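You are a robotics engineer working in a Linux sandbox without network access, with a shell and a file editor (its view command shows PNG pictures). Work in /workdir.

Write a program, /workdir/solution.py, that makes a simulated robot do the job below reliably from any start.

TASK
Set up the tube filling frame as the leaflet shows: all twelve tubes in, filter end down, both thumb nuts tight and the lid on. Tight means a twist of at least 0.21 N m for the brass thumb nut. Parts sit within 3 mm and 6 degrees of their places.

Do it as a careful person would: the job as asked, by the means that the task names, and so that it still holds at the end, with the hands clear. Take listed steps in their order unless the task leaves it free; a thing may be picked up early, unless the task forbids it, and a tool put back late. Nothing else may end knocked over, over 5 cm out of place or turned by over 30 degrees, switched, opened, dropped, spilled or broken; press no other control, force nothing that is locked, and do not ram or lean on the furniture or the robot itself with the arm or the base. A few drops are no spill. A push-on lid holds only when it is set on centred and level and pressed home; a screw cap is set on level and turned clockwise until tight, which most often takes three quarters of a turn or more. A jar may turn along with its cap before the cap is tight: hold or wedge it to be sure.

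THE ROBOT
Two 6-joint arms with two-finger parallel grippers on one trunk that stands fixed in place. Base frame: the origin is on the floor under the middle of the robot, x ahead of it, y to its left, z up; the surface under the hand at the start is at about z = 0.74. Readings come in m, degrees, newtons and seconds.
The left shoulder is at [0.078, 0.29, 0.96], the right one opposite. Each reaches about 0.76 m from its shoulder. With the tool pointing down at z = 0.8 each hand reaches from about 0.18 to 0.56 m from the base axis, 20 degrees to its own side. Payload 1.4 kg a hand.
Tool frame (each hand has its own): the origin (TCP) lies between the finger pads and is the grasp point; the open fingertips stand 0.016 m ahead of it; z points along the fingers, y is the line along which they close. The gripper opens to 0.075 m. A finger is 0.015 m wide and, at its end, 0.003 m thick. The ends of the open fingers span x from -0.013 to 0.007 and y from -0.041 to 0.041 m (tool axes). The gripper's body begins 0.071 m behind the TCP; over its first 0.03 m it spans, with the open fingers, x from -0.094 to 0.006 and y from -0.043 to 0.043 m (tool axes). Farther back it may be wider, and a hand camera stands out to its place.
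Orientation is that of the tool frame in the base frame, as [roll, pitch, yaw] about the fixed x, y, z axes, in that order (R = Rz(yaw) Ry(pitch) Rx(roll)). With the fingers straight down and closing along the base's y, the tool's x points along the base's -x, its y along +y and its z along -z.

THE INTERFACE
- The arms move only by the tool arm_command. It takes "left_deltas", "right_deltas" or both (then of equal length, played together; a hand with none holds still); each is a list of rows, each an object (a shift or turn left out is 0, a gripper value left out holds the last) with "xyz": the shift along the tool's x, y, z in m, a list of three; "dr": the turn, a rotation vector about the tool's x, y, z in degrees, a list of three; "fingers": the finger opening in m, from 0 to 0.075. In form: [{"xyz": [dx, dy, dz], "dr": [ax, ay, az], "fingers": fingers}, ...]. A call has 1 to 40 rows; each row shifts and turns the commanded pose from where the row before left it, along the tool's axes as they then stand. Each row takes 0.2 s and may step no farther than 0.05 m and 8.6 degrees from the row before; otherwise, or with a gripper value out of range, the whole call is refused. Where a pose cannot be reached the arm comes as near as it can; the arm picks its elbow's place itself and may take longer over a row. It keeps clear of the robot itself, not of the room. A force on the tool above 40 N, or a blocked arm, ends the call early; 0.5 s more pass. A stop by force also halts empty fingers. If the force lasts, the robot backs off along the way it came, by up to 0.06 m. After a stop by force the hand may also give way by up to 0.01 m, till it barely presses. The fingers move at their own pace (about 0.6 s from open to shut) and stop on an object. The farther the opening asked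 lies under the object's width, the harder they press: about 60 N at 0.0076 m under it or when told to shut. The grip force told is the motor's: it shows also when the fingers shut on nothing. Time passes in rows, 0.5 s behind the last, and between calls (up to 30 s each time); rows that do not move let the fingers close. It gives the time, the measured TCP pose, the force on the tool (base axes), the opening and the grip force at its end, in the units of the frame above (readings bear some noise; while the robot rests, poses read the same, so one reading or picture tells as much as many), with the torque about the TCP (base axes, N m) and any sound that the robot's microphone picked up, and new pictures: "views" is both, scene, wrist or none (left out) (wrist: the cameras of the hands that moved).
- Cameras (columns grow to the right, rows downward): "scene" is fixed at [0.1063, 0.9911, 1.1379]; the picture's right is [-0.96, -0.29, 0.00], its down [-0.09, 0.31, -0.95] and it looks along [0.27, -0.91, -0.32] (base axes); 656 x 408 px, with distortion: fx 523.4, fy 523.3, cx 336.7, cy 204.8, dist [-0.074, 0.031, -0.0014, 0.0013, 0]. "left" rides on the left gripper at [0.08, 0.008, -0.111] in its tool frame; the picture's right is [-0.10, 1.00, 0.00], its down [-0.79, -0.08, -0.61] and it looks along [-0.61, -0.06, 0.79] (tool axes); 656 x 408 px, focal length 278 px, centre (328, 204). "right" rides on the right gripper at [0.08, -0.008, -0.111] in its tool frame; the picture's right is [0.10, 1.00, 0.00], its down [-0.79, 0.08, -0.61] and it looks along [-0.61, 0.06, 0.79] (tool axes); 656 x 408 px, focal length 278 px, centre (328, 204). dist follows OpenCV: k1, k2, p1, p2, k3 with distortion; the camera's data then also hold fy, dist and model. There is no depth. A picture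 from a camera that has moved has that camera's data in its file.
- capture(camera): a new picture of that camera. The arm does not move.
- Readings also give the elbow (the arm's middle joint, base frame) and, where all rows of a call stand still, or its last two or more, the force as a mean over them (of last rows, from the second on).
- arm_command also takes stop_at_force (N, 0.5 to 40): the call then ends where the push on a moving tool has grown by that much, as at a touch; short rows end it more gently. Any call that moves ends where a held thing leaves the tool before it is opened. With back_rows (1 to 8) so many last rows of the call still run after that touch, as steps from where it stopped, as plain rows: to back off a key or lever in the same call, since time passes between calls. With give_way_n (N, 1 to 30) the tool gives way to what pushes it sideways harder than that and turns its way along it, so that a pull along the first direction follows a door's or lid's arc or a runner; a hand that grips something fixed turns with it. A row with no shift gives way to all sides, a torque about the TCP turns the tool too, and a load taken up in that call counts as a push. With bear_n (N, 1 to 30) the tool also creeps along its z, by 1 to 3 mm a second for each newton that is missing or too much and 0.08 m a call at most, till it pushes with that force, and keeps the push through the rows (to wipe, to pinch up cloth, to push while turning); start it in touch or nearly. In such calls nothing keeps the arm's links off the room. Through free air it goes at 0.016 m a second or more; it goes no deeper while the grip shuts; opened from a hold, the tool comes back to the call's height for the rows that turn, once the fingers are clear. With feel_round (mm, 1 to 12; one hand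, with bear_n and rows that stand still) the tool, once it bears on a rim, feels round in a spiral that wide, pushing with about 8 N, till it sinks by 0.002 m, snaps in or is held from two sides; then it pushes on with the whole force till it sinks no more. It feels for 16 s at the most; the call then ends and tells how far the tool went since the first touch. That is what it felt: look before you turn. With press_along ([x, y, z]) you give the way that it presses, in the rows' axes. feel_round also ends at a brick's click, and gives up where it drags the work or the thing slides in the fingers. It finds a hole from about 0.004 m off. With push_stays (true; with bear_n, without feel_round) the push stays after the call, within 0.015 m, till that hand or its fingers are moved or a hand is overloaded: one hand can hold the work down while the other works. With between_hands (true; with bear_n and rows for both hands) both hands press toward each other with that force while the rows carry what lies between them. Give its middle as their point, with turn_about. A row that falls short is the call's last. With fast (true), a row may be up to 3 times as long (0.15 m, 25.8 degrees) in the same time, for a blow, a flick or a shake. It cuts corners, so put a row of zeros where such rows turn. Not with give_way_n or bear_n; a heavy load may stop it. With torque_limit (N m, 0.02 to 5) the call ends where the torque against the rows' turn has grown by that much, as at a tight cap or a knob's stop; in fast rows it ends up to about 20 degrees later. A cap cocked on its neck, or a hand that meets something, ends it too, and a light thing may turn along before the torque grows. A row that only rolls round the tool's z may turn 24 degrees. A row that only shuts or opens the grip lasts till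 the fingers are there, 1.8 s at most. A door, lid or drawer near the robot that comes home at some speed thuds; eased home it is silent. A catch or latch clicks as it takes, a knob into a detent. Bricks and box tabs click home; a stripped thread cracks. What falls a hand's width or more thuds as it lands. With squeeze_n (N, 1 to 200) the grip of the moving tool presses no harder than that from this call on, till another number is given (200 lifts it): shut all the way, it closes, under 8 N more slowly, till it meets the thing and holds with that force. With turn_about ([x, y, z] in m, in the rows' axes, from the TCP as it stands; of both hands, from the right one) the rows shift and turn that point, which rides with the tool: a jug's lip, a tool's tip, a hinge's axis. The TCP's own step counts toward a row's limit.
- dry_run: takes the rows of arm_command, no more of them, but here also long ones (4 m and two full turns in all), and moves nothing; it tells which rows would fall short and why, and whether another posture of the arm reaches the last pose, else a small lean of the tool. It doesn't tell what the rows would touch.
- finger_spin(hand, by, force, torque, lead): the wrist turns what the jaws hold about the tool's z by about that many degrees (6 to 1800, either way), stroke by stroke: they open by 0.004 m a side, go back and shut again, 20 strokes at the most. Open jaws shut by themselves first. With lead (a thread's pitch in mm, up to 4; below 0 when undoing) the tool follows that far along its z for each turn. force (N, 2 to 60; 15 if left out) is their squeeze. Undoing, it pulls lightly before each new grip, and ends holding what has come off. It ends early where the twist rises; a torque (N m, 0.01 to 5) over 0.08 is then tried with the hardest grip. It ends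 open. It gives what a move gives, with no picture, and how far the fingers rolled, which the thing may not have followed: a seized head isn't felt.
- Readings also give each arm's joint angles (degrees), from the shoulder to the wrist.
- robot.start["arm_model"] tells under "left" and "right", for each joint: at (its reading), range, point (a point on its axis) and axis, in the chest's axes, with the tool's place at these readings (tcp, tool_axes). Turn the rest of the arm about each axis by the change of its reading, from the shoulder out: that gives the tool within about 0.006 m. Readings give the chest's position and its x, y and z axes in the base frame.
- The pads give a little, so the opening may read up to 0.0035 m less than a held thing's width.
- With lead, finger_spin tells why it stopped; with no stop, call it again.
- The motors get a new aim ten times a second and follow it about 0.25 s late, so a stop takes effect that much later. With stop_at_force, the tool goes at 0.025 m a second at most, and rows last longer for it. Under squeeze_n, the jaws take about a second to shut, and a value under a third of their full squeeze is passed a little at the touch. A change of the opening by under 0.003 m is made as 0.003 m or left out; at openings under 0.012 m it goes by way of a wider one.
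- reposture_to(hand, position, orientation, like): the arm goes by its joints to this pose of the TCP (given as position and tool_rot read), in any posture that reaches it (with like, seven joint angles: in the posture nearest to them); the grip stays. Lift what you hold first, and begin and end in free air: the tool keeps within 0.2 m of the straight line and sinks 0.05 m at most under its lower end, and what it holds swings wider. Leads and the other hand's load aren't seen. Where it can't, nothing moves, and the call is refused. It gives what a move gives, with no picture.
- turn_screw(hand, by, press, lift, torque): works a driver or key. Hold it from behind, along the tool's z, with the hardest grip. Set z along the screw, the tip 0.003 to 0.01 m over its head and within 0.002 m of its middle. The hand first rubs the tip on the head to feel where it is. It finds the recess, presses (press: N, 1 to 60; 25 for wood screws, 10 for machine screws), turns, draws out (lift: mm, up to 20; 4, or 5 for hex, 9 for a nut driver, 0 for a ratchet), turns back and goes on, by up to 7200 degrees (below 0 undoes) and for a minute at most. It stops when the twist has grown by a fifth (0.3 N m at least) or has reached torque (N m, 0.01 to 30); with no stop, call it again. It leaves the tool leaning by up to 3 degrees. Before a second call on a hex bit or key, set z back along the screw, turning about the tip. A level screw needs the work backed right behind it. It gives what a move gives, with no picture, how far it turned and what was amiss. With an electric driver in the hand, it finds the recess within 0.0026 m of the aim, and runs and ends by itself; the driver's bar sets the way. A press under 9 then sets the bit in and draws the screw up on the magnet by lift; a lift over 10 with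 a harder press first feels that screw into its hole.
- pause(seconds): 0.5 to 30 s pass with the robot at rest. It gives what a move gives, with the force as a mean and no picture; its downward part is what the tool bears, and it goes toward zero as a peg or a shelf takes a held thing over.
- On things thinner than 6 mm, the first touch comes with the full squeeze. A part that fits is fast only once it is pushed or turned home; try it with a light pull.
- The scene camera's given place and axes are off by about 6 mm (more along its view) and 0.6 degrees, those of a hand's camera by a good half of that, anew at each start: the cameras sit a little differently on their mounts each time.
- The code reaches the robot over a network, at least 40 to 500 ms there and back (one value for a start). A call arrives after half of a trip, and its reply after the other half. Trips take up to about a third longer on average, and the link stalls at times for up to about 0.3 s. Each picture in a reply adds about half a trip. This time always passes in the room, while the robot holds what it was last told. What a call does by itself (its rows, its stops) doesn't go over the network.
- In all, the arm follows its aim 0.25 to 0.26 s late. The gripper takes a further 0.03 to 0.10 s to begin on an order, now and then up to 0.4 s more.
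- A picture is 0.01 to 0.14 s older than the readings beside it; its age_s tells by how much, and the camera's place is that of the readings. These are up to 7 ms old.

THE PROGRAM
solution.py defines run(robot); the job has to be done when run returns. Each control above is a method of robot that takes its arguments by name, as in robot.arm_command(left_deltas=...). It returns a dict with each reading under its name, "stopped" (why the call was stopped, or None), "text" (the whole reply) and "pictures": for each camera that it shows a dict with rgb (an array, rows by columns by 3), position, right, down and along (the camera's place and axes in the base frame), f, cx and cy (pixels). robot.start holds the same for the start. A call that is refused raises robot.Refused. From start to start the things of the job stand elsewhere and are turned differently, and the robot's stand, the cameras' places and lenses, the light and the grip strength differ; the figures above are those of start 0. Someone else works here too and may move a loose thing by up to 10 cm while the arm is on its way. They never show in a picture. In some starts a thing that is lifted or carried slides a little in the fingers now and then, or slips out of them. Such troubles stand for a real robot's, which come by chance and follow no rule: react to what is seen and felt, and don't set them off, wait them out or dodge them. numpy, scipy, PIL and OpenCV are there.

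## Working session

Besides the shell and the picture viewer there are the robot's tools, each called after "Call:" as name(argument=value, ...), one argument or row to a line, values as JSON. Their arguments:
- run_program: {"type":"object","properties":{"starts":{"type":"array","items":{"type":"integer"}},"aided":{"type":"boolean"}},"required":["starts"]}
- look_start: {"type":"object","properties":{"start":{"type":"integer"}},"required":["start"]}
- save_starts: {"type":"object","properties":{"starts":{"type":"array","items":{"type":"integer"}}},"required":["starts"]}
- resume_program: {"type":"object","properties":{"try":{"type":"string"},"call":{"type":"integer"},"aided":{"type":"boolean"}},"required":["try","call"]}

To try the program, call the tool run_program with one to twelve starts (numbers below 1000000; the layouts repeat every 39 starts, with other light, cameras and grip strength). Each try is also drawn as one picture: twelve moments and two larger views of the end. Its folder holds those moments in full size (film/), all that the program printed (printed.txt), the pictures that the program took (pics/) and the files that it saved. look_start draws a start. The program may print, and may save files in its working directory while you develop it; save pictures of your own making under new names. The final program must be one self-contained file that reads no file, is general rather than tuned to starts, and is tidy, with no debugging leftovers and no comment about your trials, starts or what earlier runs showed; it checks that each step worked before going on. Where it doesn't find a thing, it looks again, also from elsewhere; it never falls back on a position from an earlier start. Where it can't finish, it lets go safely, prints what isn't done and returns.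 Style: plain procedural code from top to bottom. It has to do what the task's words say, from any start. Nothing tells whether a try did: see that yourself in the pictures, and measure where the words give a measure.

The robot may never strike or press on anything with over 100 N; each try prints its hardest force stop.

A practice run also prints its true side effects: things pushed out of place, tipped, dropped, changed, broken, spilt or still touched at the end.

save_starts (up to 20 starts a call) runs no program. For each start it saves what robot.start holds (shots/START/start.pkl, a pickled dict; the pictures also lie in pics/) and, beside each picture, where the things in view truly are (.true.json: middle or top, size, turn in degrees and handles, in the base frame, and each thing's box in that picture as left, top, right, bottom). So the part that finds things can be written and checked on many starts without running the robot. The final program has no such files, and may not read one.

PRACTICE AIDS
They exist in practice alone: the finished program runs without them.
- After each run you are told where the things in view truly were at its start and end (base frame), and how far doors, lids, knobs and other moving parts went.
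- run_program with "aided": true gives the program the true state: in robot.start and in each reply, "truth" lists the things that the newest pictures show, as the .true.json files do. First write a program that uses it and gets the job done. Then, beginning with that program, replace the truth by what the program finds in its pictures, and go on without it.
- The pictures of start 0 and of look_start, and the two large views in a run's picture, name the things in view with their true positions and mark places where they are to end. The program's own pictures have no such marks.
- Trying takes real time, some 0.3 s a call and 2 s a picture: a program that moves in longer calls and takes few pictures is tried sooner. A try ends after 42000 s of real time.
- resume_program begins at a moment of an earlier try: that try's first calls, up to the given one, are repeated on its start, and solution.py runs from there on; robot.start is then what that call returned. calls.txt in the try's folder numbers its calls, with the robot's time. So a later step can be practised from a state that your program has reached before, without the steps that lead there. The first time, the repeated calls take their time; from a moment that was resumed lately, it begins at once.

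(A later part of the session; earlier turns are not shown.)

```bash
cd /workdir; cat src/c_space.py src/d_move.py
```

```text
# ---------------------------------------------------------------- free space

CELL, GRID_CORNER, GRID_SHAPE = 2.0, np.array([-100.0, -800.0]), (550, 850)
GRID = np.dstack([*(GRID_CORNER[:, None, None] + CELL * np.indices(GRID_SHAPE)), np.zeros(GRID_SHAPE)])
# margins sideways and upward: for grasps, for narrow ways, for wide ways, and round the centres of the arm's balls
MARGINS = ((4, 0.9), (12, 12), (24, 25), (56, 55))
SMALL_PARTS_TOP = 60
HAND_BALLS = np.array([(-44, 0, -120, 45), (-45, 0, -60, 68), (-12, 0, -10, 45), (45, 0, -120, 25), (88, 0, -120, 25)])
BALL_RADII = np.r_[[radius for _, _, radius in ARM_BALLS], HAND_BALLS[:, 3]]


def cells(points):
    index = ((points[..., :2] - GRID_CORNER) / CELL + 0.5).astype(int)
    return index[..., 0].clip(0, GRID_SHAPE[0] - 1), index[..., 1].clip(0, GRID_SHAPE[1] - 1)


def distance_from(mask):
    return CELL * cv2.distanceTransform((~mask).astype(np.uint8), cv2.DIST_L2, 5)


def lattice(low, high, spacing):
    """Points on the faces of a box."""
    axes = [np.linspace(a, b, int(np.ceil((b - a) / spacing)) + 1) for a, b in zip(low, high)]
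    points = np.stack(np.meshgrid(*axes), -1).reshape(-1, 3)
    return points[((points == low) | (points == high)).any(1)]


def solid_points(solid):
    form, _, x, y, half_x, half_y, bottom, top = solid
    if form != "rod":
        return lattice((x - half_x, y - half_y, bottom), (x + half_x, y + half_y, top), 14)
    return np.array([(x + half_x * np.cos(a), y + half_y * np.sin(a), z) for a in np.arange(12) * np.pi / 6
                     for z in np.linspace(bottom, top, 4)])


PART_POINTS = {part: [solid_points(solid) for solid in solids] for part, solids in SOLIDS.items()}
BODY_POINTS = np.vstack([lattice(low, high, 11) for low, high in HAND_BOXES])
FINGER_POINTS = np.array([(x, y, z) for z in (16, 12, 8, 3, -2, -8, -14, -21, -29, -37, -45, -53, -61)
                          for front, back, thickness in [[np.interp(-z, -FINGER[:, 0], row) for row in FINGER.T[1:]]]
                          for x in np.linspace(back, front, 2 + int((front - back) / 9)) for y in (0, thickness)])


def hand_points(opening):
    finger = FINGER_POINTS + (0, opening / 2, 0)
    return np.vstack([finger, finger * (1, -1, 1), BODY_POINTS])


def part_points(name):
    """Points on a part and on all that it carries, in its own frame."""
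    return np.vstack(PART_POINTS[kind(name)] + [apply(S["pose"][child], part_points(child)) for child in children(name)])


def carrier(name):
    """The hand that carries a part, or None."""
    return name if name is None or name in SIDE else carrier(S["parent"][name])


def part_heights(names):
    heights = np.zeros(GRID_SHAPE, np.float32)
    shapes = [apply(where(name), points) for name in names for points in PART_POINTS[kind(name)]]
    for points in sorted(shapes, key=lambda shape: shape[:, 2].max()):
        hull = cv2.convexHull(((points[:, :2] - GRID_CORNER)[:, ::-1] * 16 / CELL).round().astype(np.int32))
        cv2.fillConvexPoly(heights, hull, float(points[:, 2].max()), shift=4)
    return heights


def standing(skip=()):
    return [name for name in S["pose"] if carrier(name) is None and name not in skip]


def with_robot(heights):
    x, y = GRID[..., 0], GRID[..., 1]
    return np.where(x > 170, heights, np.where((x < 100) & (abs(y) < 70), 900, 150)).astype(np.float32)


def map_table(views):
    """Find the bare table by its wood. What stands behind it is taken to be tall, the more so the farther back."""
    votes, chances = np.zeros((2,) + GRID_SHAPE)
    for view in views:
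        points = apply(inverse(view["camera"]), GRID)
        index = pixel_index(view, project(view, points))
        seen = (points[..., 2] > 50) & (length(points) < 2.8 * view["camera"][2, 3]) & ~known_pixels(view, ())[index]
        votes += seen & (view["maps"][WOOD][index] > 0.6)
        chances += seen
    wood = (votes > 0.3 * chances) | (distance_from(part_heights(standing()) > 0) < 12)
    wood = distance_from(distance_from(distance_from(wood) > 3) > 12) < 9
    contours = cv2.findContours(wood.astype(np.uint8), cv2.RETR_EXTERNAL, cv2.CHAIN_APPROX_NONE)[0]
    bare = cv2.fillPoly(np.zeros(GRID_SHAPE, np.uint8), [max(contours, key=cv2.contourArea)], 1) > 0
    behind = ~bare & (bare.cumsum(0) > 0)
    aside = ~bare.any(0)
    heights = np.where(behind, np.minimum(100 + 2.5 * distance_from(~behind), 300), 110 * aside)
    S.update(ground=with_robot(heights), inland=distance_from(~bare) - distance_from(bare), chances=chances)


def obstacles(skip=()):
    """For each margin, the height that a point has to keep."""
    heights, maps, reached = np.maximum(S["ground"], part_heights(standing(skip))), [], 0
    disc = np.hypot(*np.indices((5, 5)) - 2) < 2.3
    for sideways, upward in MARGINS:
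        heights, reached = cv2.dilate(heights, disc.astype(np.uint8), iterations=(sideways - reached) // 4), sideways
        maps.append(np.maximum(heights, SMALL_PARTS_TOP * (sideways == 24)) + upward)
    return maps


def balls(hand, angles):
    centres = [arm_balls(hand, angles), apply(link_frames(hand, angles)[6], HAND_BALLS[:, :3])]
    return apply(stand_error(hand), np.concatenate(centres, -2))


def tool_poses(hand, angles):
    return stand_error(hand) @ link_frames(hand, angles)[6]


def angles_now(hand):
    return true_joints(hand, tool(hand))


def crowding(hand, angles, points, maps, level):
    """For rows of joint angles, how many of these tool points and of the arm's balls come too near to things."""
    places = apply(tool_poses(hand, angles).astype(np.float32), points)
    centres = balls(hand, angles)[:, :len(ARM_BALLS)]
    lower = np.where((points[:, 2] < -10) & (level == 0), 4, 0)
    at_shoulder = (length(places[..., :2] - SHOULDER[hand][:2, 3]) < 95) & (places[..., 2] < 290)
    return ((at_shoulder | (places[..., 2] - lower < maps[level][cells(places)])).sum(1)
            + (centres[..., 2] < maps[3][cells(centres)]).sum(1))


def arm_gap(hand, angles):
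    """For rows of joint angles, the gap to the other arm and to what that carries."""
    other = OTHER[hand]
    held = [apply(where(name), part_points(name)[::9]) for name in children(other)]
    centres = np.vstack([balls(other, angles_now(other))] + held)
    radii = np.r_[BALL_RADII, np.zeros(len(centres) - len(BALL_RADII))]
    return (length(balls(hand, angles)[:, :, None] - centres) - BALL_RADII[:, None] - radii).min((1, 2))


def line(start, end, step=3 * DEG):
    return np.linspace(start, end, 2 + int(abs(end - start).max() / step))


def straight(hand, start, end):
    """Joint angles along a straight way of the tool."""
    step = to_step(inverse(start) @ end)
    count = 2 + int(length(step[3:]) / 8 + length(step[:3]) / (3 * DEG))
    return true_joints(hand, np.array([start @ to_pose(share * step) for share in np.linspace(0, 1, count)]))


def way_out(hand, pose, points, maps, level):
    """The way from a pose up into free air, as joint angles. Where it has to, it bends toward the shoulder."""
    rises, found = np.arange(0, 240, 8), []
    inward = unit(SHOULDER[hand][:2, 3] - pose[:2, 3])
    for slope, knee in ((0, 0), (0.25, 40), (0.25, 16), (0.7, 40), (0.7, 16), (1.5, 40)):
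        angles = true_joints(hand, shift(*np.outer(inward, slope * np.maximum(rises - knee, 0)), rises) @ pose)
        angles = angles[np.cumprod(joint_room(hand, angles) > -3 * DEG) > 0]
        free = np.flatnonzero(crowding(hand, angles, points, maps, level) == 0)
        if len(free) and not slope:
            return angles[:free[0] + 1]
        if len(free) and not crowding(hand, angles[1 + knee // 8:free[0] + 1], points, maps, 0).any():
            found.append(angles[:free[0] + 1])
    return found[0] if found else None


def connect(hand, start, end, points, maps, level):
    """Legs in joint space from one free posture to another, found by growing a random tree from each."""
    least_gap = min(60, *arm_gap(hand, np.array([start, end])) - 1)

    def free(first, second):
        angles = line(first, second, 2 * DEG)
        return all((crowding(hand, some, points, maps, level) == 0).all() and (arm_gap(hand, some) > least_gap).all()
                   for some in (angles[::-5], angles))

    def nearest(tree, angles):
        return tree[length((np.array([way[-1] for way in tree]) - angles) * (1, 1, 1, 0.6, 0.5, 0.3)).argmin()]

    trees, random = ([[start]], [[end]]), np.random.default_rng(0)
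    way = [start, end] if free(start, end) else None
    for attempt in range(0 if way else 900):
        target = start + random.uniform(-0.2, 1.2) * (end - start) + random.normal((0, -0.4, 0, 0, 0, 0), 0.3)
        target[3] = np.pi - random.uniform(-10, 55) * DEG - target[1] - target[2]
        branch = nearest(trees[attempt % 2], target)
        target = branch[-1] + (target - branch[-1]) * min(1, random.uniform(0.1, 0.9) / length(target - branch[-1]))
        if joint_room(hand, target) > 0 and free(branch[-1], target):
            trees[attempt % 2].append(branch + [target])
            other = nearest(trees[1 - attempt % 2], target)
            if free(target, other[-1]):
                way = (branch + [target] + other[::-1])[::-1 if attempt % 2 else 1]
                break
    legs = []
    while way and len(way) > 1:
        last = next((i for i in range(len(way) - 1, 1, -1) if free(way[0], way[i])), 1)
        legs, way = legs + [line(way[0], way[last])], way[last:]
    return legs


def ways(hand, poses, opening):
    """For wide margins and then for narrow ones: the ways out of these poses, with what is needed to join them."""
    maps = obstacles()
    points = np.vstack([hand_points(opening)] + [apply(S["pose"][name], part_points(name)) for name in children(hand)])
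    for level in (2, 1):
        legs = [way_out(hand, pose, points, maps, level) for pose in poses]
        if all(leg is not None for leg in legs):
            yield legs, (points, maps, level)


def above(hand, pose, opening):
    """The nearest pose in free air over this one."""
    for (leg,), _ in ways(hand, [pose], opening):
        return tool_poses(hand, leg[-1])
    raise RuntimeError(f"no free air over the {hand} hand's goal")


def route(hand, goal, opening):
    """Legs in joint space that take the hand and its load out, across and down to a pose."""
    for (out, back), space in ways(hand, (tool(hand), goal), opening):
        across = connect(hand, out[-1], back[-1], *space)
        if across:
            return [out] + across + [back[::-1]]
    raise RuntimeError(f"no free way for the {hand} hand")


# ---------------------------------------------------------------- moving

FRICTION = np.array([0.03, 0.22, 0.1, 0.4, 0.36, 0.45]) * DEG
STIFFNESS = np.array([80, 80, 80, 10, 10, 10])
ELBOW_SCATTER = 0.2 * DEG


def pointing(x, y, z, yaw, tilt=0, lean=0):
    """A tool pose with the fingers down, tilted away from the camera and leaning toward one finger (degrees)."""
    return shift(x, y, z) @ turn(2, yaw * DEG) @ turn(1, (180 - tilt) * DEG) @ turn(0, lean * DEG)


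def command(hand, aims, fingers=None, look=False, **options):
    """Send rows that lead the commanded pose through these joint readings."""
    for start in range(0, len(aims), 40):
        poses = link_frames(hand, np.vstack([S["aim"][hand], aims[start:start + 40]]))[6]
        steps = [to_step(step) for step in inverse(poses[:-1]) @ poses[1:]]
        rows = [dict(xyz=(step[3:] / 1000).round(7).tolist(), dr=(step[:3] / DEG).round(5).tolist()) for step in steps]
        if fingers is not None and start == 0:
            rows[0]["fingers"] = fingers / 1000
        views = "wrist" if look and start + 40 >= len(aims) else "none"
        reply = S["robot"].arm_command(**{hand + "_deltas": rows}, views=views, **options)
        note_readings(reply)
        S["aim"][hand] = aims[start:start + 40][-1]
        if reply["stopped"] or "out of reach" in reply["text"]:
            S["aim"][hand], S["slack"][hand], S["bias"][hand] = S["joints"][hand], np.zeros(6), np.zeros(6)
            raise RuntimeError(reply["stopped"] or "out of reach")
    return picture(hand, reply["pictures"]) if look else None


def picture(hand, pictures=()):
    if hand not in pictures:
        pictures = S["robot"].capture(camera=hand)["pictures"]
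    return make_view(hand, pictures[hand])


def set_fingers(hand, opening, rows=2, look=False, **options):
    return command(hand, np.tile(S["aim"][hand], (rows, 1)), opening, look, **options)


def timed(hand, leg, speed):
    """One posture for each row of a leg, easing in and out."""
    poses = link_frames(hand, leg)[6]
    turns = np.arccos((((poses[1:, :3, :3] * poses[:-1, :3, :3]).sum((1, 2)) - 1) / 2).clip(-1, 1))
    gaps = np.maximum(length(np.diff(poses[:, :3, 3], axis=0)) / speed, turns / (6.5 * DEG))
    progress = np.r_[0, np.cumsum(gaps + 1e-9)]
    for count in itertools.count(1):
        paces = np.minimum(1, np.minimum(np.arange(count) + 1, count - np.arange(count)) / 3)
        if paces.sum() >= progress[-1]:
            marks = np.cumsum(paces) / paces.sum() * progress[-1]
            return np.array([np.interp(marks, progress, column) for column in leg.T]).T


def drive(hand, readings, bias=None, rest=1, **options):
    """Move through joint readings, the first being the present ones, aiming ahead of the joints' friction.

    The aim keeps its present offset from the readings, unless another is given for the end.
    """
    offset, slack, aims = S["aim"][hand] - S["slack"][hand] - readings[0], S["slack"][hand], []
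    offsets = np.linspace(offset, offset if bias is None else bias, len(readings))
    for before, after, offset in zip(readings, readings[1:], offsets[1:]):
        slack = np.where(abs(after - before) > 0.01 * DEG, FRICTION * np.sign(after - before), slack)
        aims.append(after + offset + slack)
    S["slack"][hand] = slack
    return command(hand, np.array(aims + aims[-1:] * rest), **options)


def droop(hand, joints):
    """How far the aim has to lie beyond these readings to bear the hand's load."""
    return -gravity_torques(hand, joints, loads(hand)) / STIFFNESS


def learn_bias(hand):
    """At rest in free air, note how far the readings stay behind the aim."""
    lag = S["aim"][hand] - S["slack"][hand] - S["joints"][hand] - droop(hand, S["joints"][hand])
    S["bias"][hand] = (S["bias"][hand] + lag.clip(-3 * DEG, 3 * DEG)) / 2


def follow(hand, legs, speeds=40, afresh=False, **options):
    """Move along legs of true joint angles at so many mm a row. Afresh, the aim sheds what a touch has added."""
    angles = np.vstack([legs[0][:1]] + [timed(hand, *each) for each in zip(legs, np.broadcast_to(speeds, len(legs)))])
    if (joint_room(hand, angles) < -4 * DEG).any():
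        raise RuntimeError(f"the {hand} arm can't reach there")
    readings = np.array([readings_at(hand, each) for each in angles])
    return drive(hand, readings, S["bias"][hand] + droop(hand, readings[-1]) if afresh else None, **options)


def slide(hand, goal, speed=12, **options):
    """Move the tool straight to a pose."""
    return follow(hand, [straight(hand, tool(hand), goal)], speed, **options)


def travel(hand, goal, opening=None, look=False):
    """Move the tool to a pose by a free way, slowly near things. The fingers change their opening only in free air."""
    legs = route(hand, goal, S["opening"][hand] if opening is None else max(opening, S["opening"][hand]))
    legs = [(leg, speed) for leg, speed in zip(legs, [24] + [30 if children(hand) else 42] * (len(legs) - 2) + [16])
            if abs(leg[-1] - leg[0]).max() > 0.02 * DEG]
    if opening is not None and abs(opening - S["opening"][hand]) > 2 and len(legs) > 1:
        follow(hand, *zip(legs.pop(0)), rest=0)
    if not legs:
        return set_fingers(hand, opening, look=look)
    view = follow(hand, *zip(*legs), True, rest=2, fingers=opening, look=look)
    learn_bias(hand)
    return view


def levers(hand, point):
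    """How a point of the tool moves with each joint."""
    pose, jacobian = true_tool(hand, S["joints"][hand])
    twists = jacobian[:, ARM_SLOT[hand]][:, OFFSET]
    return np.cross(twists[:3].T, apply(pose, point)).T + twists[3:]


def bear(hand, force, point=(0, 0, 0)):
    """Stay in place and push with a force in N, by aiming as far beyond as the soft joints give."""
    joints = S["joints"][hand]
    bias = S["bias"][hand] + droop(hand, joints) + force @ levers(hand, point) / 1000 / STIFFNESS
    drive(hand, np.tile(joints, (6, 1)), bias)


def creep(hand, point, miss):
    """Shift a point of the tool a little, sparing the sticky wrist joints."""
    change = np.pad(np.linalg.solve(levers(hand, point)[:, :3], miss), (0, 3))
    if not abs(change).max() < 15 * DEG:
        raise RuntimeError(f"the {hand} hand is far from its aim")
    drive(hand, S["joints"][hand] + np.linspace(0, change, 2 + int(length(miss) / 4)), rest=0)


def settle(hand, goal, point=(0, 0, 0), within=1.0, turned=1.5):
    """Correct the tool till a point of it is where the goal has it. Gives whether it was there already.

    The elbow comes to rest somewhere else after every move, so its share of the miss is only partly made up for.
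    """
    for attempt in range(5):
        miss, scatter = apply(goal, point) - apply(tool(hand), point), ELBOW_SCATTER * levers(hand, point)[:, 2]
        weighted = np.linalg.solve(within ** 2 * np.diag([1, 1, 4]) + np.outer(scatter, scatter), miss)
        if length(to_step(inverse(tool(hand)) @ goal)[:3]) > turned * DEG and attempt < 3:
            slide(hand, goal, 4, rest=2)
        elif miss @ weighted > 1:
            creep(hand, point, 0.9 * miss - 0.35 * scatter * (scatter @ weighted))
        else:
            return attempt == 0
    return False


def park(hand):
    goal = pointing(230, 440 * SIDE[hand], 270, 35 * SIDE[hand])
    if length(tool(hand)[:3, 3] - goal[:3, 3]) > 40:
        travel(hand, goal)


# ---------------------------------------------------------------- looking

# x, y, z, yaw, tilt and lean of the left hand; the right one mirrors them
SURVEY = ((290, 130, 245, -5, 0, 0), (440, 110, 215, -20, 18, 0), (480, 330, 215, -70, 15, -12),
          (520, 380, 215, 15, 22, 0), (340, 230, 215, 60, 0, 10), (280, 440, 235, -10, -6, 0))


def fit_all(view):
    return {name: fit(view, name) for name in list(S["pose"])}


def missing():
    return [name for name in PARTS[:10] if name not in S["pose"]]


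def survey():
    """Look over the table with both hands, find all parts and learn the errors of the arms."""
    S["ground"] = with_robot(160)
    for hand in SIDE:
        fit(make_view(hand, S["robot"].start["pictures"][hand]), hand)
    for hand in SIDE:
        fit(set_fingers(hand, 0, 5, look=True, squeeze_n=10), hand)
    prior, views = remember(), []
    park("right")
    for hand, side in SIDE.items():
        for x, y, z, yaw, tilt, lean in SURVEY[::side]:
            views.append(travel(hand, pointing(x, side * y, z, side * yaw, tilt, side * lean), look=True))
        park(hand)
    for number, play in enumerate((8, 4, 1, 1)):
        S["fits"].clear()
        for view in views:
            age_filter(view["hand"], np.inf, play)
            fit_all(view)
            for name in missing():
                if name in ("block", "pad", "lid", "base") and number < 3:
                    note_camera(view)
                    detect([view], name)
            note_camera(view)
        if number == 2:
            map_table(views)
            for name in missing():
                detect(views, name)
        else:
            solve_afresh(views, prior, max(1, play / 2))
    map_table(views)
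```

```bash
cd /workdir; cat src/e_plan.py src/f_watch.py
```

```text
# ---------------------------------------------------------------- grasps and seats

IMPOSSIBLE = 20
WIDTH = {"base": 8, "pad": 56, "block": 56, "tray": 56, "tube": 8, "sleeve": 22, "nut": 28.5, "lid": 20}
OPENING = {"base": 32, "pad": 75, "block": 75, "tray": 75, "tube": 22, "sleeve": 40, "nut": 46, "lid": 40}
# what a part rests on in the frame, at which places and height, and how far it goes down to get there
SEATS = {
    "pad": ("base", [(0, 0)], 16, POST_TOP - 16),
    "block": ("base", [(0, 0)], 24, POST_TOP - 24),
    "tube": ("block", BLOCK_HOLES, 0, 30),
    "sleeve": ("base", [(x, 0) for x in POSTS], 54, POST_TOP - 54),
    "tray": ("base", [(0, 0)], 125, POST_TOP - 125),
    "nut": ("base", [(x, 0) for x in POSTS], 141, POST_TOP - 141),
    "lid": ("tray", [(0, 0)], 17.5, 6),
}
YAWS = np.arange(0, 360, 15)


def gripping(x, lowest, yaw, tilt, lean=0):
    """A tool pose with the pads about a point on a part's x axis, and the lower fingertip at this height."""
    pose = pointing(0, 0, 0, yaw, tilt, lean)
    tips = apply(pose, corners((-5, -39, 16), (7, 39, 16)))
    return shift(x - 6 * pose[0, 2], -6 * pose[1, 2], lowest - tips[:, 2].min()) @ pose


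def grasp_table(part):
    """The tool's poses on a part as it takes it and as it then holds it, and what each grasp costs."""
    tilts = (-8, 0, 9, 18, 27, 36, 44)
    rows = {
        "tube": [(0, 72, 0, t, 0, abs(t - 30) / 20) for t in (18, 24, 30, 36, 42, 47)],
        "sleeve": [(0, 38, 0, t, 0, abs(t - 20) / 30) for t in (0, 10, 20, 30, 40, 50, 58)],
        "nut": [(0, 15.5, 0, t, 0, abs(t - 10) / 25) for t in (0, 10, 20, 30, 40, 49, 56)],
        "lid": [(0, 12.5, yaw, t, 0, t / 40) for yaw in YAWS[:12] for t in (0, 15, 30, 42, 53)],
        "pad": [(x, 1.5, 0, t, 0, abs(t) / 40 + abs(x) / 70) for x in (2, -45, -85, -115) for t in tilts],
        "block": [(x, 6 - abs(lean) / 4, 0, t, lean, abs(t) / 40 + abs(x) / 30 + abs(lean) / 8)
                  for x in (2, -25) for t in tilts for lean in (0, -8, 8, -15, 15)],
        "tray": [(x, 2.5, 0, t, lean, abs(t) / 40 + abs(x) / 30 + abs(lean) / 6)
                 for x in (0, -35) for t in tilts for lean in (0, -9, 9)],
    }[part]
    taking = np.array([gripping(*row[:5]) for row in rows])
    return taking, taking @ turn(0, -np.array(rows)[:, 4] * DEG), np.array(rows)[:, 5]


GRASPS = {part: grasp_table(part) for part in SEATS}


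def symmetries(name):
    return turn(2, (YAWS if kind(name) in ("tube", "sleeve", "nut") else np.array([0, 180])) * DEG)


def spun(name, poses, grasps):
    """Tool poses for part poses, by grasp and by the turns that leave the part the same."""
    return poses[..., None, None, :, :] @ (symmetries(name) @ grasps[:, None])


def pose_costs(hand, poses, opening=0, maps=None):
    """What tool poses cost for being near the joints' limits and, where maps are given, near to things."""
    angles = true_joints(hand, poses)
    room = joint_room(hand, angles) / DEG
    costs = np.where(room > 0, 1.5 * ramp(room, 16, 0) ** 2, IMPOSSIBLE - room / 4) + 0.15 * abs(angles[..., 4:]).sum(-1)
    if maps is not None and (room > 0).any():
        touching, near = (crowding(hand, angles[room > 0], hand_points(opening), maps, level) for level in (0, 1))
        costs[room > 0] += IMPOSSIBLE * (touching > 0) + np.minimum(near / 60, 2)
    return costs


def table_costs(hand, name, poses, grasps, maps=None):
    """The cost of taking a part from, or setting it on, these poses; by pose, grasp and turn."""
    tools = spun(name, poses, grasps)
    lifted = shift(0, 0, 30 if kind(name) == "tube" else 15) @ tools
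    return np.maximum(pose_costs(hand, tools, OPENING[kind(name)], maps), pose_costs(hand, lifted))


def seat_costs(hand, name, seats, grasps, maps=None):
    """The cost of seating a part, by seat, grasp and turn, and how far above its seat it has to be let go."""
    tools, depth = spun(name, seats, grasps), SEATS[kind(name)][3]
    drops = np.arange(0, 61, 6) if name in ("pad", "block") and maps is not None else np.zeros(1)
    costs = np.array([pose_costs(hand, shift(0, 0, drop) @ tools, OPENING[kind(name)], maps) + drop / 25
                      for drop in drops])
    return costs.min(0) + pose_costs(hand, shift(0, 0, depth + 10) @ tools), drops[costs.argmin(0)]


def free_seats(name):
    """The places in the frame that are still open to a part. For a tube, those farthest from the hand come first."""
    support, places, height, _ = SEATS[kind(name)]
    taken = [S["pose"][other][:2, 3] for other in children(support) if kind(other) == kind(name) and other != name]
    seats = np.array([shift(x, y, height) for x, y in places if all(length(spot - (x, y)) > 10 for spot in taken)])
    if kind(name) == "tube":
        distances = length((where(support) @ seats)[:, :3, 3] - SHOULDER[nearer_hand("rack")][:3, 3])
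        return seats[[distances.argmax()]]
    return seats


def seat_poses(name):
    """The free seats in the room, also where the part below isn't in the frame yet."""
    support = SEATS[kind(name)][0]
    if support == "base" or seated(support):
        return where(support) @ free_seats(name)
    return where("base") @ shift(0, 0, SEATS[support][2]) @ free_seats(name)


def seated(name):
    return S["parent"].get(name) == SEATS[kind(name)][0]


def nearer_hand(name):
    return "left" if where(name)[1, 3] > 0 else "right"


def best(costs):
    return np.unravel_index(costs.argmin(), costs.shape)


def pick_costs(name, maps):
    taking, _, costs = GRASPS[kind(name)]
    return {hand: table_costs(hand, name, where(name), taking, maps) + costs[:, None] for hand in SIDE}


def direct_plan(name):
    """The cheapest way to take a part straight to its seat: cost, hand, and the tool's pose on the part."""
    maps, (taking, holding, _) = obstacles(), GRASPS[kind(name)]
    plans = []
    for hand, picks in pick_costs(name, maps).items():
        costs = picks + seat_costs(hand, name, seat_poses(name), holding, maps)[0].min((0, 2))[:, None]
        grasp, spin = best(costs)
        plans.append((costs.min(), hand, symmetries(name)[spin] @ taking[grasp]))
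    return min(plans, key=lambda plan: plan[0])


def onward_costs(name):
    """For each hand and grasp, the cost of seating a part that has been taken."""
    _, holding, costs = GRASPS[kind(name)]
    maps = obstacles([name])
    return {hand: costs + seat_costs(hand, name, seat_poses(name), holding, maps)[0].min((0, 2)) for hand in SIDE}


def outline_points(name):
    _, _, _, _, half_x, half_y, _, _ = SOLIDS[kind(name)][0]
    return lattice((-half_x, -half_y, 0), (half_x, half_y, 0), 18)


def stage_plan(name, holds, onward, keep_clear=None):
    """The best spot on the table to set a part on: cost, hand, number of the hold, and the part's pose there.

    For each hand, holds gives the tool's poses on the held part and their costs.
    """
    taking, maps = GRASPS[kind(name)][0], obstacles([name])
    blocked = (part_heights(standing([name])) > 0) | (S["ground"] > 0)
    room = distance_from(blocked if keep_clear is None else blocked | keep_clear)
    yaws = np.arange(0, np.pi, np.pi / 18) if len(symmetries(name)) == 2 else np.zeros(1)
    spots = flat(*np.meshgrid(np.arange(200, 720, 18), np.arange(-600, 720, 24), yaws)).reshape(-1, 4, 4)
    index = cells(apply(spots, outline_points(name)))
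    gaps, inland = room[index].min(1), S["inland"][index].min(1)
    extra = 2 * ramp(gaps, 65, 15) ** 2 + 2 * ramp(inland, 30, -10) ** 2 + length(spots[:, :2, 3] - where(name)[:2, 3]) / 600
    spots, extra = (each[(gaps > 16) & (inland > (-10 if len(yaws) > 1 else 12))] for each in (spots, extra))

    def rate(chosen, maps):
        sets = [(hand, table_costs(hand, name, spots[chosen], poses, maps) + costs[:, None])
                for hand, (poses, costs) in holds.items() if len(poses)]
        takes = [(table_costs(hand, name, spots[chosen], taking[costs <= costs.min() + 4], maps).min(2)
                  + costs[costs <= costs.min() + 4]).min(1) for hand, costs in onward.items()]
        return sets, extra[chosen] + np.min([costs.min((1, 2)) for _, costs in sets], 0) + 0.5 * np.min(takes, 0)

    plans = [(np.inf, None, None, None)]
    if not len(spots) or not any(len(poses) for poses, _ in holds.values()):
        return plans[0]
    totals = rate(np.arange(len(spots)), None)[1]
    for spot in np.argsort(totals)[:150]:
        if totals[spot] + 0.5 > min(plan[0] for plan in plans):
            break
        sets, total = rate([spot], maps)
        hand, costs = min(sets, key=lambda each: each[1].min())
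        if costs.min() < IMPOSSIBLE:
            _, hold, spin = best(costs)
            plans.append((total[0], hand, hold, spots[spot] @ symmetries(name)[spin]))
    return min(plans, key=lambda plan: plan[0])


def relay_plan(name, onward, keep_clear=None):
    """The cheapest way to move a part to a better spot: cost, hand, and the tool's pose on the part."""
    (taking, holding, _), picks = GRASPS[kind(name)], pick_costs(name, obstacles())
    usable = {hand: np.argsort(costs.min(1))[:min(8, (costs.min(1) < IMPOSSIBLE).sum())] for hand, costs in picks.items()}
    holds = {hand: (holding[grasps], picks[hand].min(1)[grasps]) for hand, grasps in usable.items()}
    cost, hand, hold, _ = stage_plan(name, holds, onward, keep_clear)
    if hand is None:
        return cost, None, None
    grasp = usable[hand][hold]
    return cost, hand, symmetries(name)[picks[hand][grasp].argmin()] @ taking[grasp]


# ---------------------------------------------------------------- towing

# the height of a post's top, or of the mouth of a post hole
TOW_HEIGHT = {"base": POST_TOP, "pad": 8, "block": 30, "tray": 9}
TOW_STEP = 12


def station_costs(poses):
    """How well the frame could be put together with the base at these poses."""
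    def least(hand, x, z, tools, costs):
        return (pose_costs(hand, (poses @ shift(x, 0, z))[:, None] @ np.array(tools)) + costs).min(1)

    def either(name, *arguments):
        return np.min([least(hand, *arguments) + 3 * (hand != nearer_hand(name)) for hand in SIDE], 0)

    tilts, height = np.repeat([0, 10, 20, 27], 2), POST_TOP + 32
    along = [pointing(0, 0, 0, yaw, tilt) for yaw, tilt in zip([0, 180] * 4, tilts)]
    slants = np.repeat([8, 24, 42], 12)
    round_about = [pointing(0, 0, 0, yaw, tilt) for yaw, tilt in zip(np.tile(YAWS[::2], 3), slants)]
    costs = 2 * either("pad", 0, height, along, np.minimum(tilts, 8) / 8 + tilts / 40)
    costs += either("tray", 0, height, along, tilts / 40)
    for x in POSTS:
        costs += np.min([least(hand, x, height + 10, round_about, (slants / 30) ** 2) for hand in SIDE], 0)
        costs += least(nearer_hand("rack"), 0.7 * x, 160, round_about, abs(slants - 26) / 15)
    inland = S["inland"][cells(apply(poses, outline_points("base")))].min(1)
    gaps = distance_from(part_heights(["rack"]) > 0)[cells(apply(poses, outline_points("base")))].min(1)
    return costs + 3 * ramp(inland, 20, -25) ** 2 + 4 * ramp(gaps, 70, 10) ** 2


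def tow_poses(name):
    """Tool poses for towing, about the point towed, and their costs."""
    if name == "base":
        rows = [(-54 / np.cos(tilt * DEG), yaw, tilt) for yaw in YAWS for tilt in (12, 24, 35, 45, 55)]
        return np.array([pointing(0, 0, *row) for row in rows]), abs(np.array(rows)[:, 2] - 30) / 30
    rows = [(yaw, tilt, lean) for yaw in YAWS for tilt in (24, 34, 45) for lean in (0, -25, 25, -45, 45)]
    costs = abs(np.array(rows)[:, 1] - 36) / 30 + abs(np.array(rows)[:, 2]) / 20
    return np.array([pointing(0, 0, 0, *row) for row in rows]) @ shift(-7, 0, -16), costs


def tow_hold(name, start, end, maps):
    """The best way to hold a part while a point of it is towed: cost, hand, and the tool's pose at the start."""
    poses, costs = tow_poses(name)
    points = np.linspace(start, end, 2 + int(length(end - start) / 45))
    costs = costs + 1.2 * (1 + poses[:, :2, 2] @ unit(end - start) / length(poses[:, :2, 2]))
    tools, plans = shift(*points.T, TOW_HEIGHT[name])[:, None] @ poses, [(np.inf, None, None)]
    for hand in SIDE:
        rough = costs + pose_costs(hand, tools).max(0)
        chosen = np.argsort(rough)[:min(40, (rough < IMPOSSIBLE).sum())]
        if len(chosen):
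            fine = costs[chosen] + pose_costs(hand, tools[:, chosen], OPENING["base"] * (name == "base"), maps).max(0)
            plans.append((fine.min(), hand, tools[0, chosen[fine.argmin()]]))
    return min(plans, key=lambda plan: plan[0])


def tow_step(name, states, posts, ways):
    """Where parts (x, y, yaw) get to as the point at a post is towed a step. The base rides on its far end."""
    axes = np.c_[np.cos(states[:, 2]), np.sin(states[:, 2])]
    trail = 215 if name == "base" else 155
    yaws = states[:, 2] + np.sign(posts) * (axes[:, 0] * ways[:, 1] - axes[:, 1] * ways[:, 0]) * TOW_STEP / trail
    points = states[:, :2] + posts[:, None] * axes + TOW_STEP * ways
    return np.c_[points - posts[:, None] * np.c_[np.cos(yaws), np.sin(yaws)], yaws]


def tow_plan(name, goal_costs, proven):
    """Up to four tows that bring a part to a good pose, and the loose parts that are in their way.

    A tow is its post, its way, and the part's states along it. A plan counts once its last pose is proven.
    """
    maps = obstacles()
    loose = [other for other in children(None) if other not in (name, "rack", "base")
             and min(costs.min() for costs in pick_costs(other, maps).values()) < IMPOSSIBLE]
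    room = distance_from((part_heights(standing(loose + family(name))) > 0) | (S["ground"] > 0))
    owners = sum((distance_from(part_heights([other]) > 0) < (38 if name == "base" else 20)) << i
                 for i, other in enumerate(loose)) + np.zeros(GRID_SHAPE, int)
    tolls = np.array([sum(1.5 + (other in LONG_PARTS) for i, other in enumerate(loose) if hit >> i & 1)
                      for hit in range(1 << len(loose))])
    outline, pose = outline_points(name), where(name)
    needed = min(18, room[cells(apply(pose, outline))].min() - 1)
    least_inland = min(-15, S["inland"][cells(apply(pose, outline))].min() - 1)
    beam = [(0.0, np.r_[pose[:2, 3], heading(pose)], 0, [])]
    plans = [(goal_costs(pose[None])[0], 0, [])]
    for _ in range(4):
        origins, posts, angles = (each.ravel() for each in np.meshgrid(range(len(beam)), POSTS, YAWS * DEG))
        ways, hits = np.c_[np.cos(angles), np.sin(angles)], np.array([each[2] for each in beam])[origins]
        paths, alive, ends = [np.array([each[1] for each in beam])[origins]], np.ones(len(origins), bool), []
        reached = np.ones((2, len(origins)), bool)
        for step in range(22):
            poses = flat(*paths[-1].T)
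            points, index = (poses @ shift(posts))[:, :2, 3], cells(apply(poses, outline))
            for i, hand in enumerate(SIDE):
                away = points - SHOULDER[hand][:2, 3]
                reached[i] &= (length(away) < 715) & (length(away) > 240) & ((unit(away) * ways).sum(1) < 0.4)
            pulled = ((points - poses[:, :2, 3]) * ways).sum(1) > -45
            alive &= reached.any(0) & pulled & (room[index].min(1) > needed) & (S["inland"][index].min(1) > least_inland)
            hits = hits | np.bitwise_or.reduce(owners[index], 1) * (step > 1)
            ends += [(i, step, hits[i]) for i in np.flatnonzero(alive) if step > 1 and step % 2 == 0]
            paths.append(tow_step(name, paths[-1], posts, ways))
        if not ends:
            break
        paths, (tows, steps, hits) = np.array(paths), np.array(ends).T
        states = paths[steps, tows]
        spent = np.array([each[0] for each in beam])[origins[tows]] + 1 + steps * TOW_STEP / 300
        order = np.argsort(spent + tolls[hits])
        order = order[np.unique((states[order] / (14, 14, 0.13)).round(), axis=0, return_index=True)[1]]
        totals = spent[order] + tolls[hits[order]] + goal_costs(flat(*states[order].T))
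        ranked = [(total, i, beam[origins[tows[i]]][3] + [(posts[tows[i]], ways[tows[i]], paths[:steps[i] + 1, tows[i]])])
                  for total, i in sorted(zip(totals, order))]
        plans += [(total, hits[i], moves) for total, i, moves in ranked[:300]]
        varied = np.unique([(states[i] / (45, 45, 0.35)).round() for _, i, _ in ranked], axis=0, return_index=True)[1]
        beam = [(spent[i], states[i], hits[i], moves) for _, i, moves in (ranked[k] for k in sorted(varied)[:45])]
    return first_sound_plan(name, sorted(plans, key=lambda plan: plan[0]), loose, proven)


def tow_ends(post, path):
    return (flat(*path[[0, -1]].T) @ shift(post))[:, :2, 3]


def first_sound_plan(name, plans, loose, proven):
    """Of plans in the order of their cost, the best whose tows a hand can make."""
    spaces, holds, found = {}, {}, (np.inf, [], [])
    for cost, hit, moves in plans[:400]:
        if cost + 1 > found[0]:
            break
        blockers = [other for i, other in enumerate(loose) if hit >> i & 1]
        if hit not in spaces:
            spaces[hit] = obstacles(family(name) + blockers)
        for post, _, path in moves:
            key = (hit, post, path.tobytes())
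            if cost < found[0]:
                holds[key] = holds.get(key) or tow_hold(name, *tow_ends(post, path), spaces[hit])[0]
                cost += holds[key] / 2 if holds[key] < IMPOSSIBLE else np.inf
        if cost < found[0]:
            cost += proven(flat(*moves[-1][2][-1]) if moves else where(name), spaces[hit])
        if cost < found[0]:
            found = (cost, moves, blockers)
    return found[1:]


def fetch_plan(name):
    """Tows that bring a flat part to where a hand can take it."""
    (taking, _, own), onward = GRASPS[kind(name)], onward_costs(name)
    later = {hand: np.minimum(costs, own + 3 + min(each.min() for each in onward.values()))
             for hand, costs in onward.items()}

    def costs(poses, maps=None):
        return np.min([(table_costs(hand, name, poses, taking, maps).min(-1) + later[hand]).min(-1) for hand in SIDE], 0)

    def proven(pose, maps):
        cost = costs(pose, maps)
        return cost - costs(pose) if cost < IMPOSSIBLE else np.inf

    return tow_plan(name, costs, proven)


def swept(name, moves, margin):
    """The part of the table that a part covers along its tows, with a margin."""
    area = np.zeros(GRID_SHAPE, bool)
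    for _, _, path in moves:
        area[cells(apply(flat(*path.T), outline_points(name)))] = True
    return distance_from(area) < margin


# ---------------------------------------------------------------- keeping track of the parts

SURE = 0.6


def rest_poses(name):
    """The ways a part can lie on the table, the proper one first."""
    return [np.eye(4)]


def refit(view, name, deviations, needed=0.66):
    """Fit a part that may have shifted a little."""
    before = remember()
    loosen(name, deviations)
    if (fit(view, name, needed, search=True) or 0) >= needed:
        return True
    S.update(before)
    return False


def observe(view):
    """Correct the filter by a picture. Notes which parts it shows in their places, and which it should have shown."""
    for name in children("left") + children("right"):
        loosen(name, spread(0.25, 0.25))
    shares = fit_all(view)
    note_camera(view)
    for name, share in shares.items():
        if share is None or share >= SURE:
            continue
        pose = where(name)
        if S["parent"][name] in SIDE:
            shares[name] = float(refit(view, name, spread(4, 4)))
        elif S["parent"][name] is None and length(pose[:3, 3] - view["camera"][:3, 3]) < 520:
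            if refit(view, name, on_table(3, 4)) or share < 0.4 and detect([view], name, resting(name), pose[:2, 3], 130):
                shares.update({member: fit(view, member) for member in family(name)})
            elif share < 0.35:
                S["doubted"].add(name)
    view["shown"] = {name for name, share in shares.items() if share is not None and share >= SURE}
    view["hidden"] = {name for name, share in shares.items() if share is None}
    S["doubted"] -= view["shown"]
    return view


def resting(name):
    """How a part on the table lies, without its place and heading."""
    pose = where(name)
    return min(rest_poses(name), key=lambda rest: length(rest[2, :3] - pose[2, :3]))


def viewpoint(hand, points, owners=()):
    """A free pose from which this hand's camera has these points near and in plain sight, and its cost."""
    random, maps, count = S["random"], obstacles(), 1500
    centre, shoulder = points.mean(0), SHOULDER[hand][:3, 3]
    azimuth = np.arctan2(*(centre - shoulder)[1::-1]) / DEG
    poses = pointing(0, 0, 0, azimuth + random.uniform(-85, 85, count), random.uniform(-25, 40, count))
    cameras = poses @ S["mount"][hand]
    rays = unit(np.c_[random.uniform((-0.8, -0.55), (0.8, -0.12), (count, 2)), np.ones(count)])
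    distances = random.uniform(200, 520, count)
    poses[:, :3, 3] = centre - apply(cameras, (rays * distances[:, None])[:, None])[:, 0]
    local = apply(inverse(poses @ S["mount"][hand]), points)
    right, down = (local[..., :2] / np.maximum(local[..., 2:], 1)).transpose(2, 0, 1)
    framed = (abs(right) < 1.1) & (down > -0.68) & (down < np.minimum(0.7 * abs(right) - 0.1, 0.4))
    angles = true_joints(hand, poses)
    costs = distances / 100 + 8 * (1 - framed.mean(1)) + pose_costs(hand, poses) + 0.3 * length(angles - angles_now(hand))
    chosen = np.argsort(costs)[:400]
    chosen = chosen[(costs[chosen] < IMPOSSIBLE) & (arm_gap(hand, angles[chosen]) > 75)]
    chosen = chosen[crowding(hand, angles[chosen], hand_points(0), maps, 2) == 0][:40]
    centres, found = balls(OTHER[hand], angles_now(OTHER[hand])), [(np.inf, None)]
    for i in chosen:
        camera = poses[i] @ S["mount"][hand]
        sight = np.linspace(camera[:3, 3], points, 15)[:-2]
        covered = (length(sight[:, :, None] - centres) < 0.8 * BALL_RADII).any((0, 2))
        faces = occluders(camera)
        faces = [each[~np.isin(faces[2] // 10, [PARTS.index(name) for name in owners])] for each in faces]
        covered |= hidden(faces, local[i], np.full(len(points), -1))
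        found.append((costs[i] + 8 * covered.mean() + random.uniform(0, 0.7), poses[i]))
    return min(found, key=lambda each: each[0])


def look_at(points, owners=(), hands=SIDE):
    """Take a picture of some points with the free hand that sees them better."""
    options = [(*viewpoint(hand, points, owners), hand) for hand in hands if not children(hand)]
    _, pose, hand = min(options, key=lambda option: option[0])
    if pose is None:
        raise RuntimeError("no place to look from")
    return observe(travel(hand, pose, 0, look=True))


def look_at_part(name, hands=SIDE):
    return look_at(apply(where(name), part_points(name)[::11]), family(name), hands)


def forget(name):
    for member in family(name)[::-1]:
        S["last"][member] = where(member)[:3, 3]
        del S["pose"][member], S["parent"][member]
        S["doubted"].discard(member)


def search(name):
    """Find a part that isn't where it was thought to be: near its last place first, then all over the table."""
    centre, views = S["last"].get(name, np.array([480.0, 50, 0])), []
    for radius in (60, 110, 110, 160, 220, 300, 700, 700, 700, 700, 700, 700):
        spots = GRID[::10, ::10][(S["inland"][::10, ::10] > 0)]
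        spots = spots[length(spots[:, :2] - centre[:2]) < max(radius, length(spots[:, :2] - centre[:2]).min() + 60)]
        middle = spots[S["random"].integers(len(spots))] if radius > 150 else spots.mean(0)
        views = views[-5:] + [look_at(spots[length(spots - middle) < 120])]
        for rest in rest_poses(name):
            if len(views) > 1 and detect(views, name, rest, centre[:2], radius + 60):
                S["doubted"].discard(name)
                return
    raise RuntimeError(f"the {kind(name)} is nowhere to be seen")


def locate(name):
    """Make sure of where a part on the table is."""
    for _ in range(2):
        if name in look_at_part(name)["shown"]:
            return
    if children(name):
        S["last"][name] = where(name)[:3, 3]
    else:
        forget(name)
    search(name)


def clear_doubts():
    for name in missing():
        search(name)
    while S["doubted"]:
        locate(S["doubted"].pop())
```

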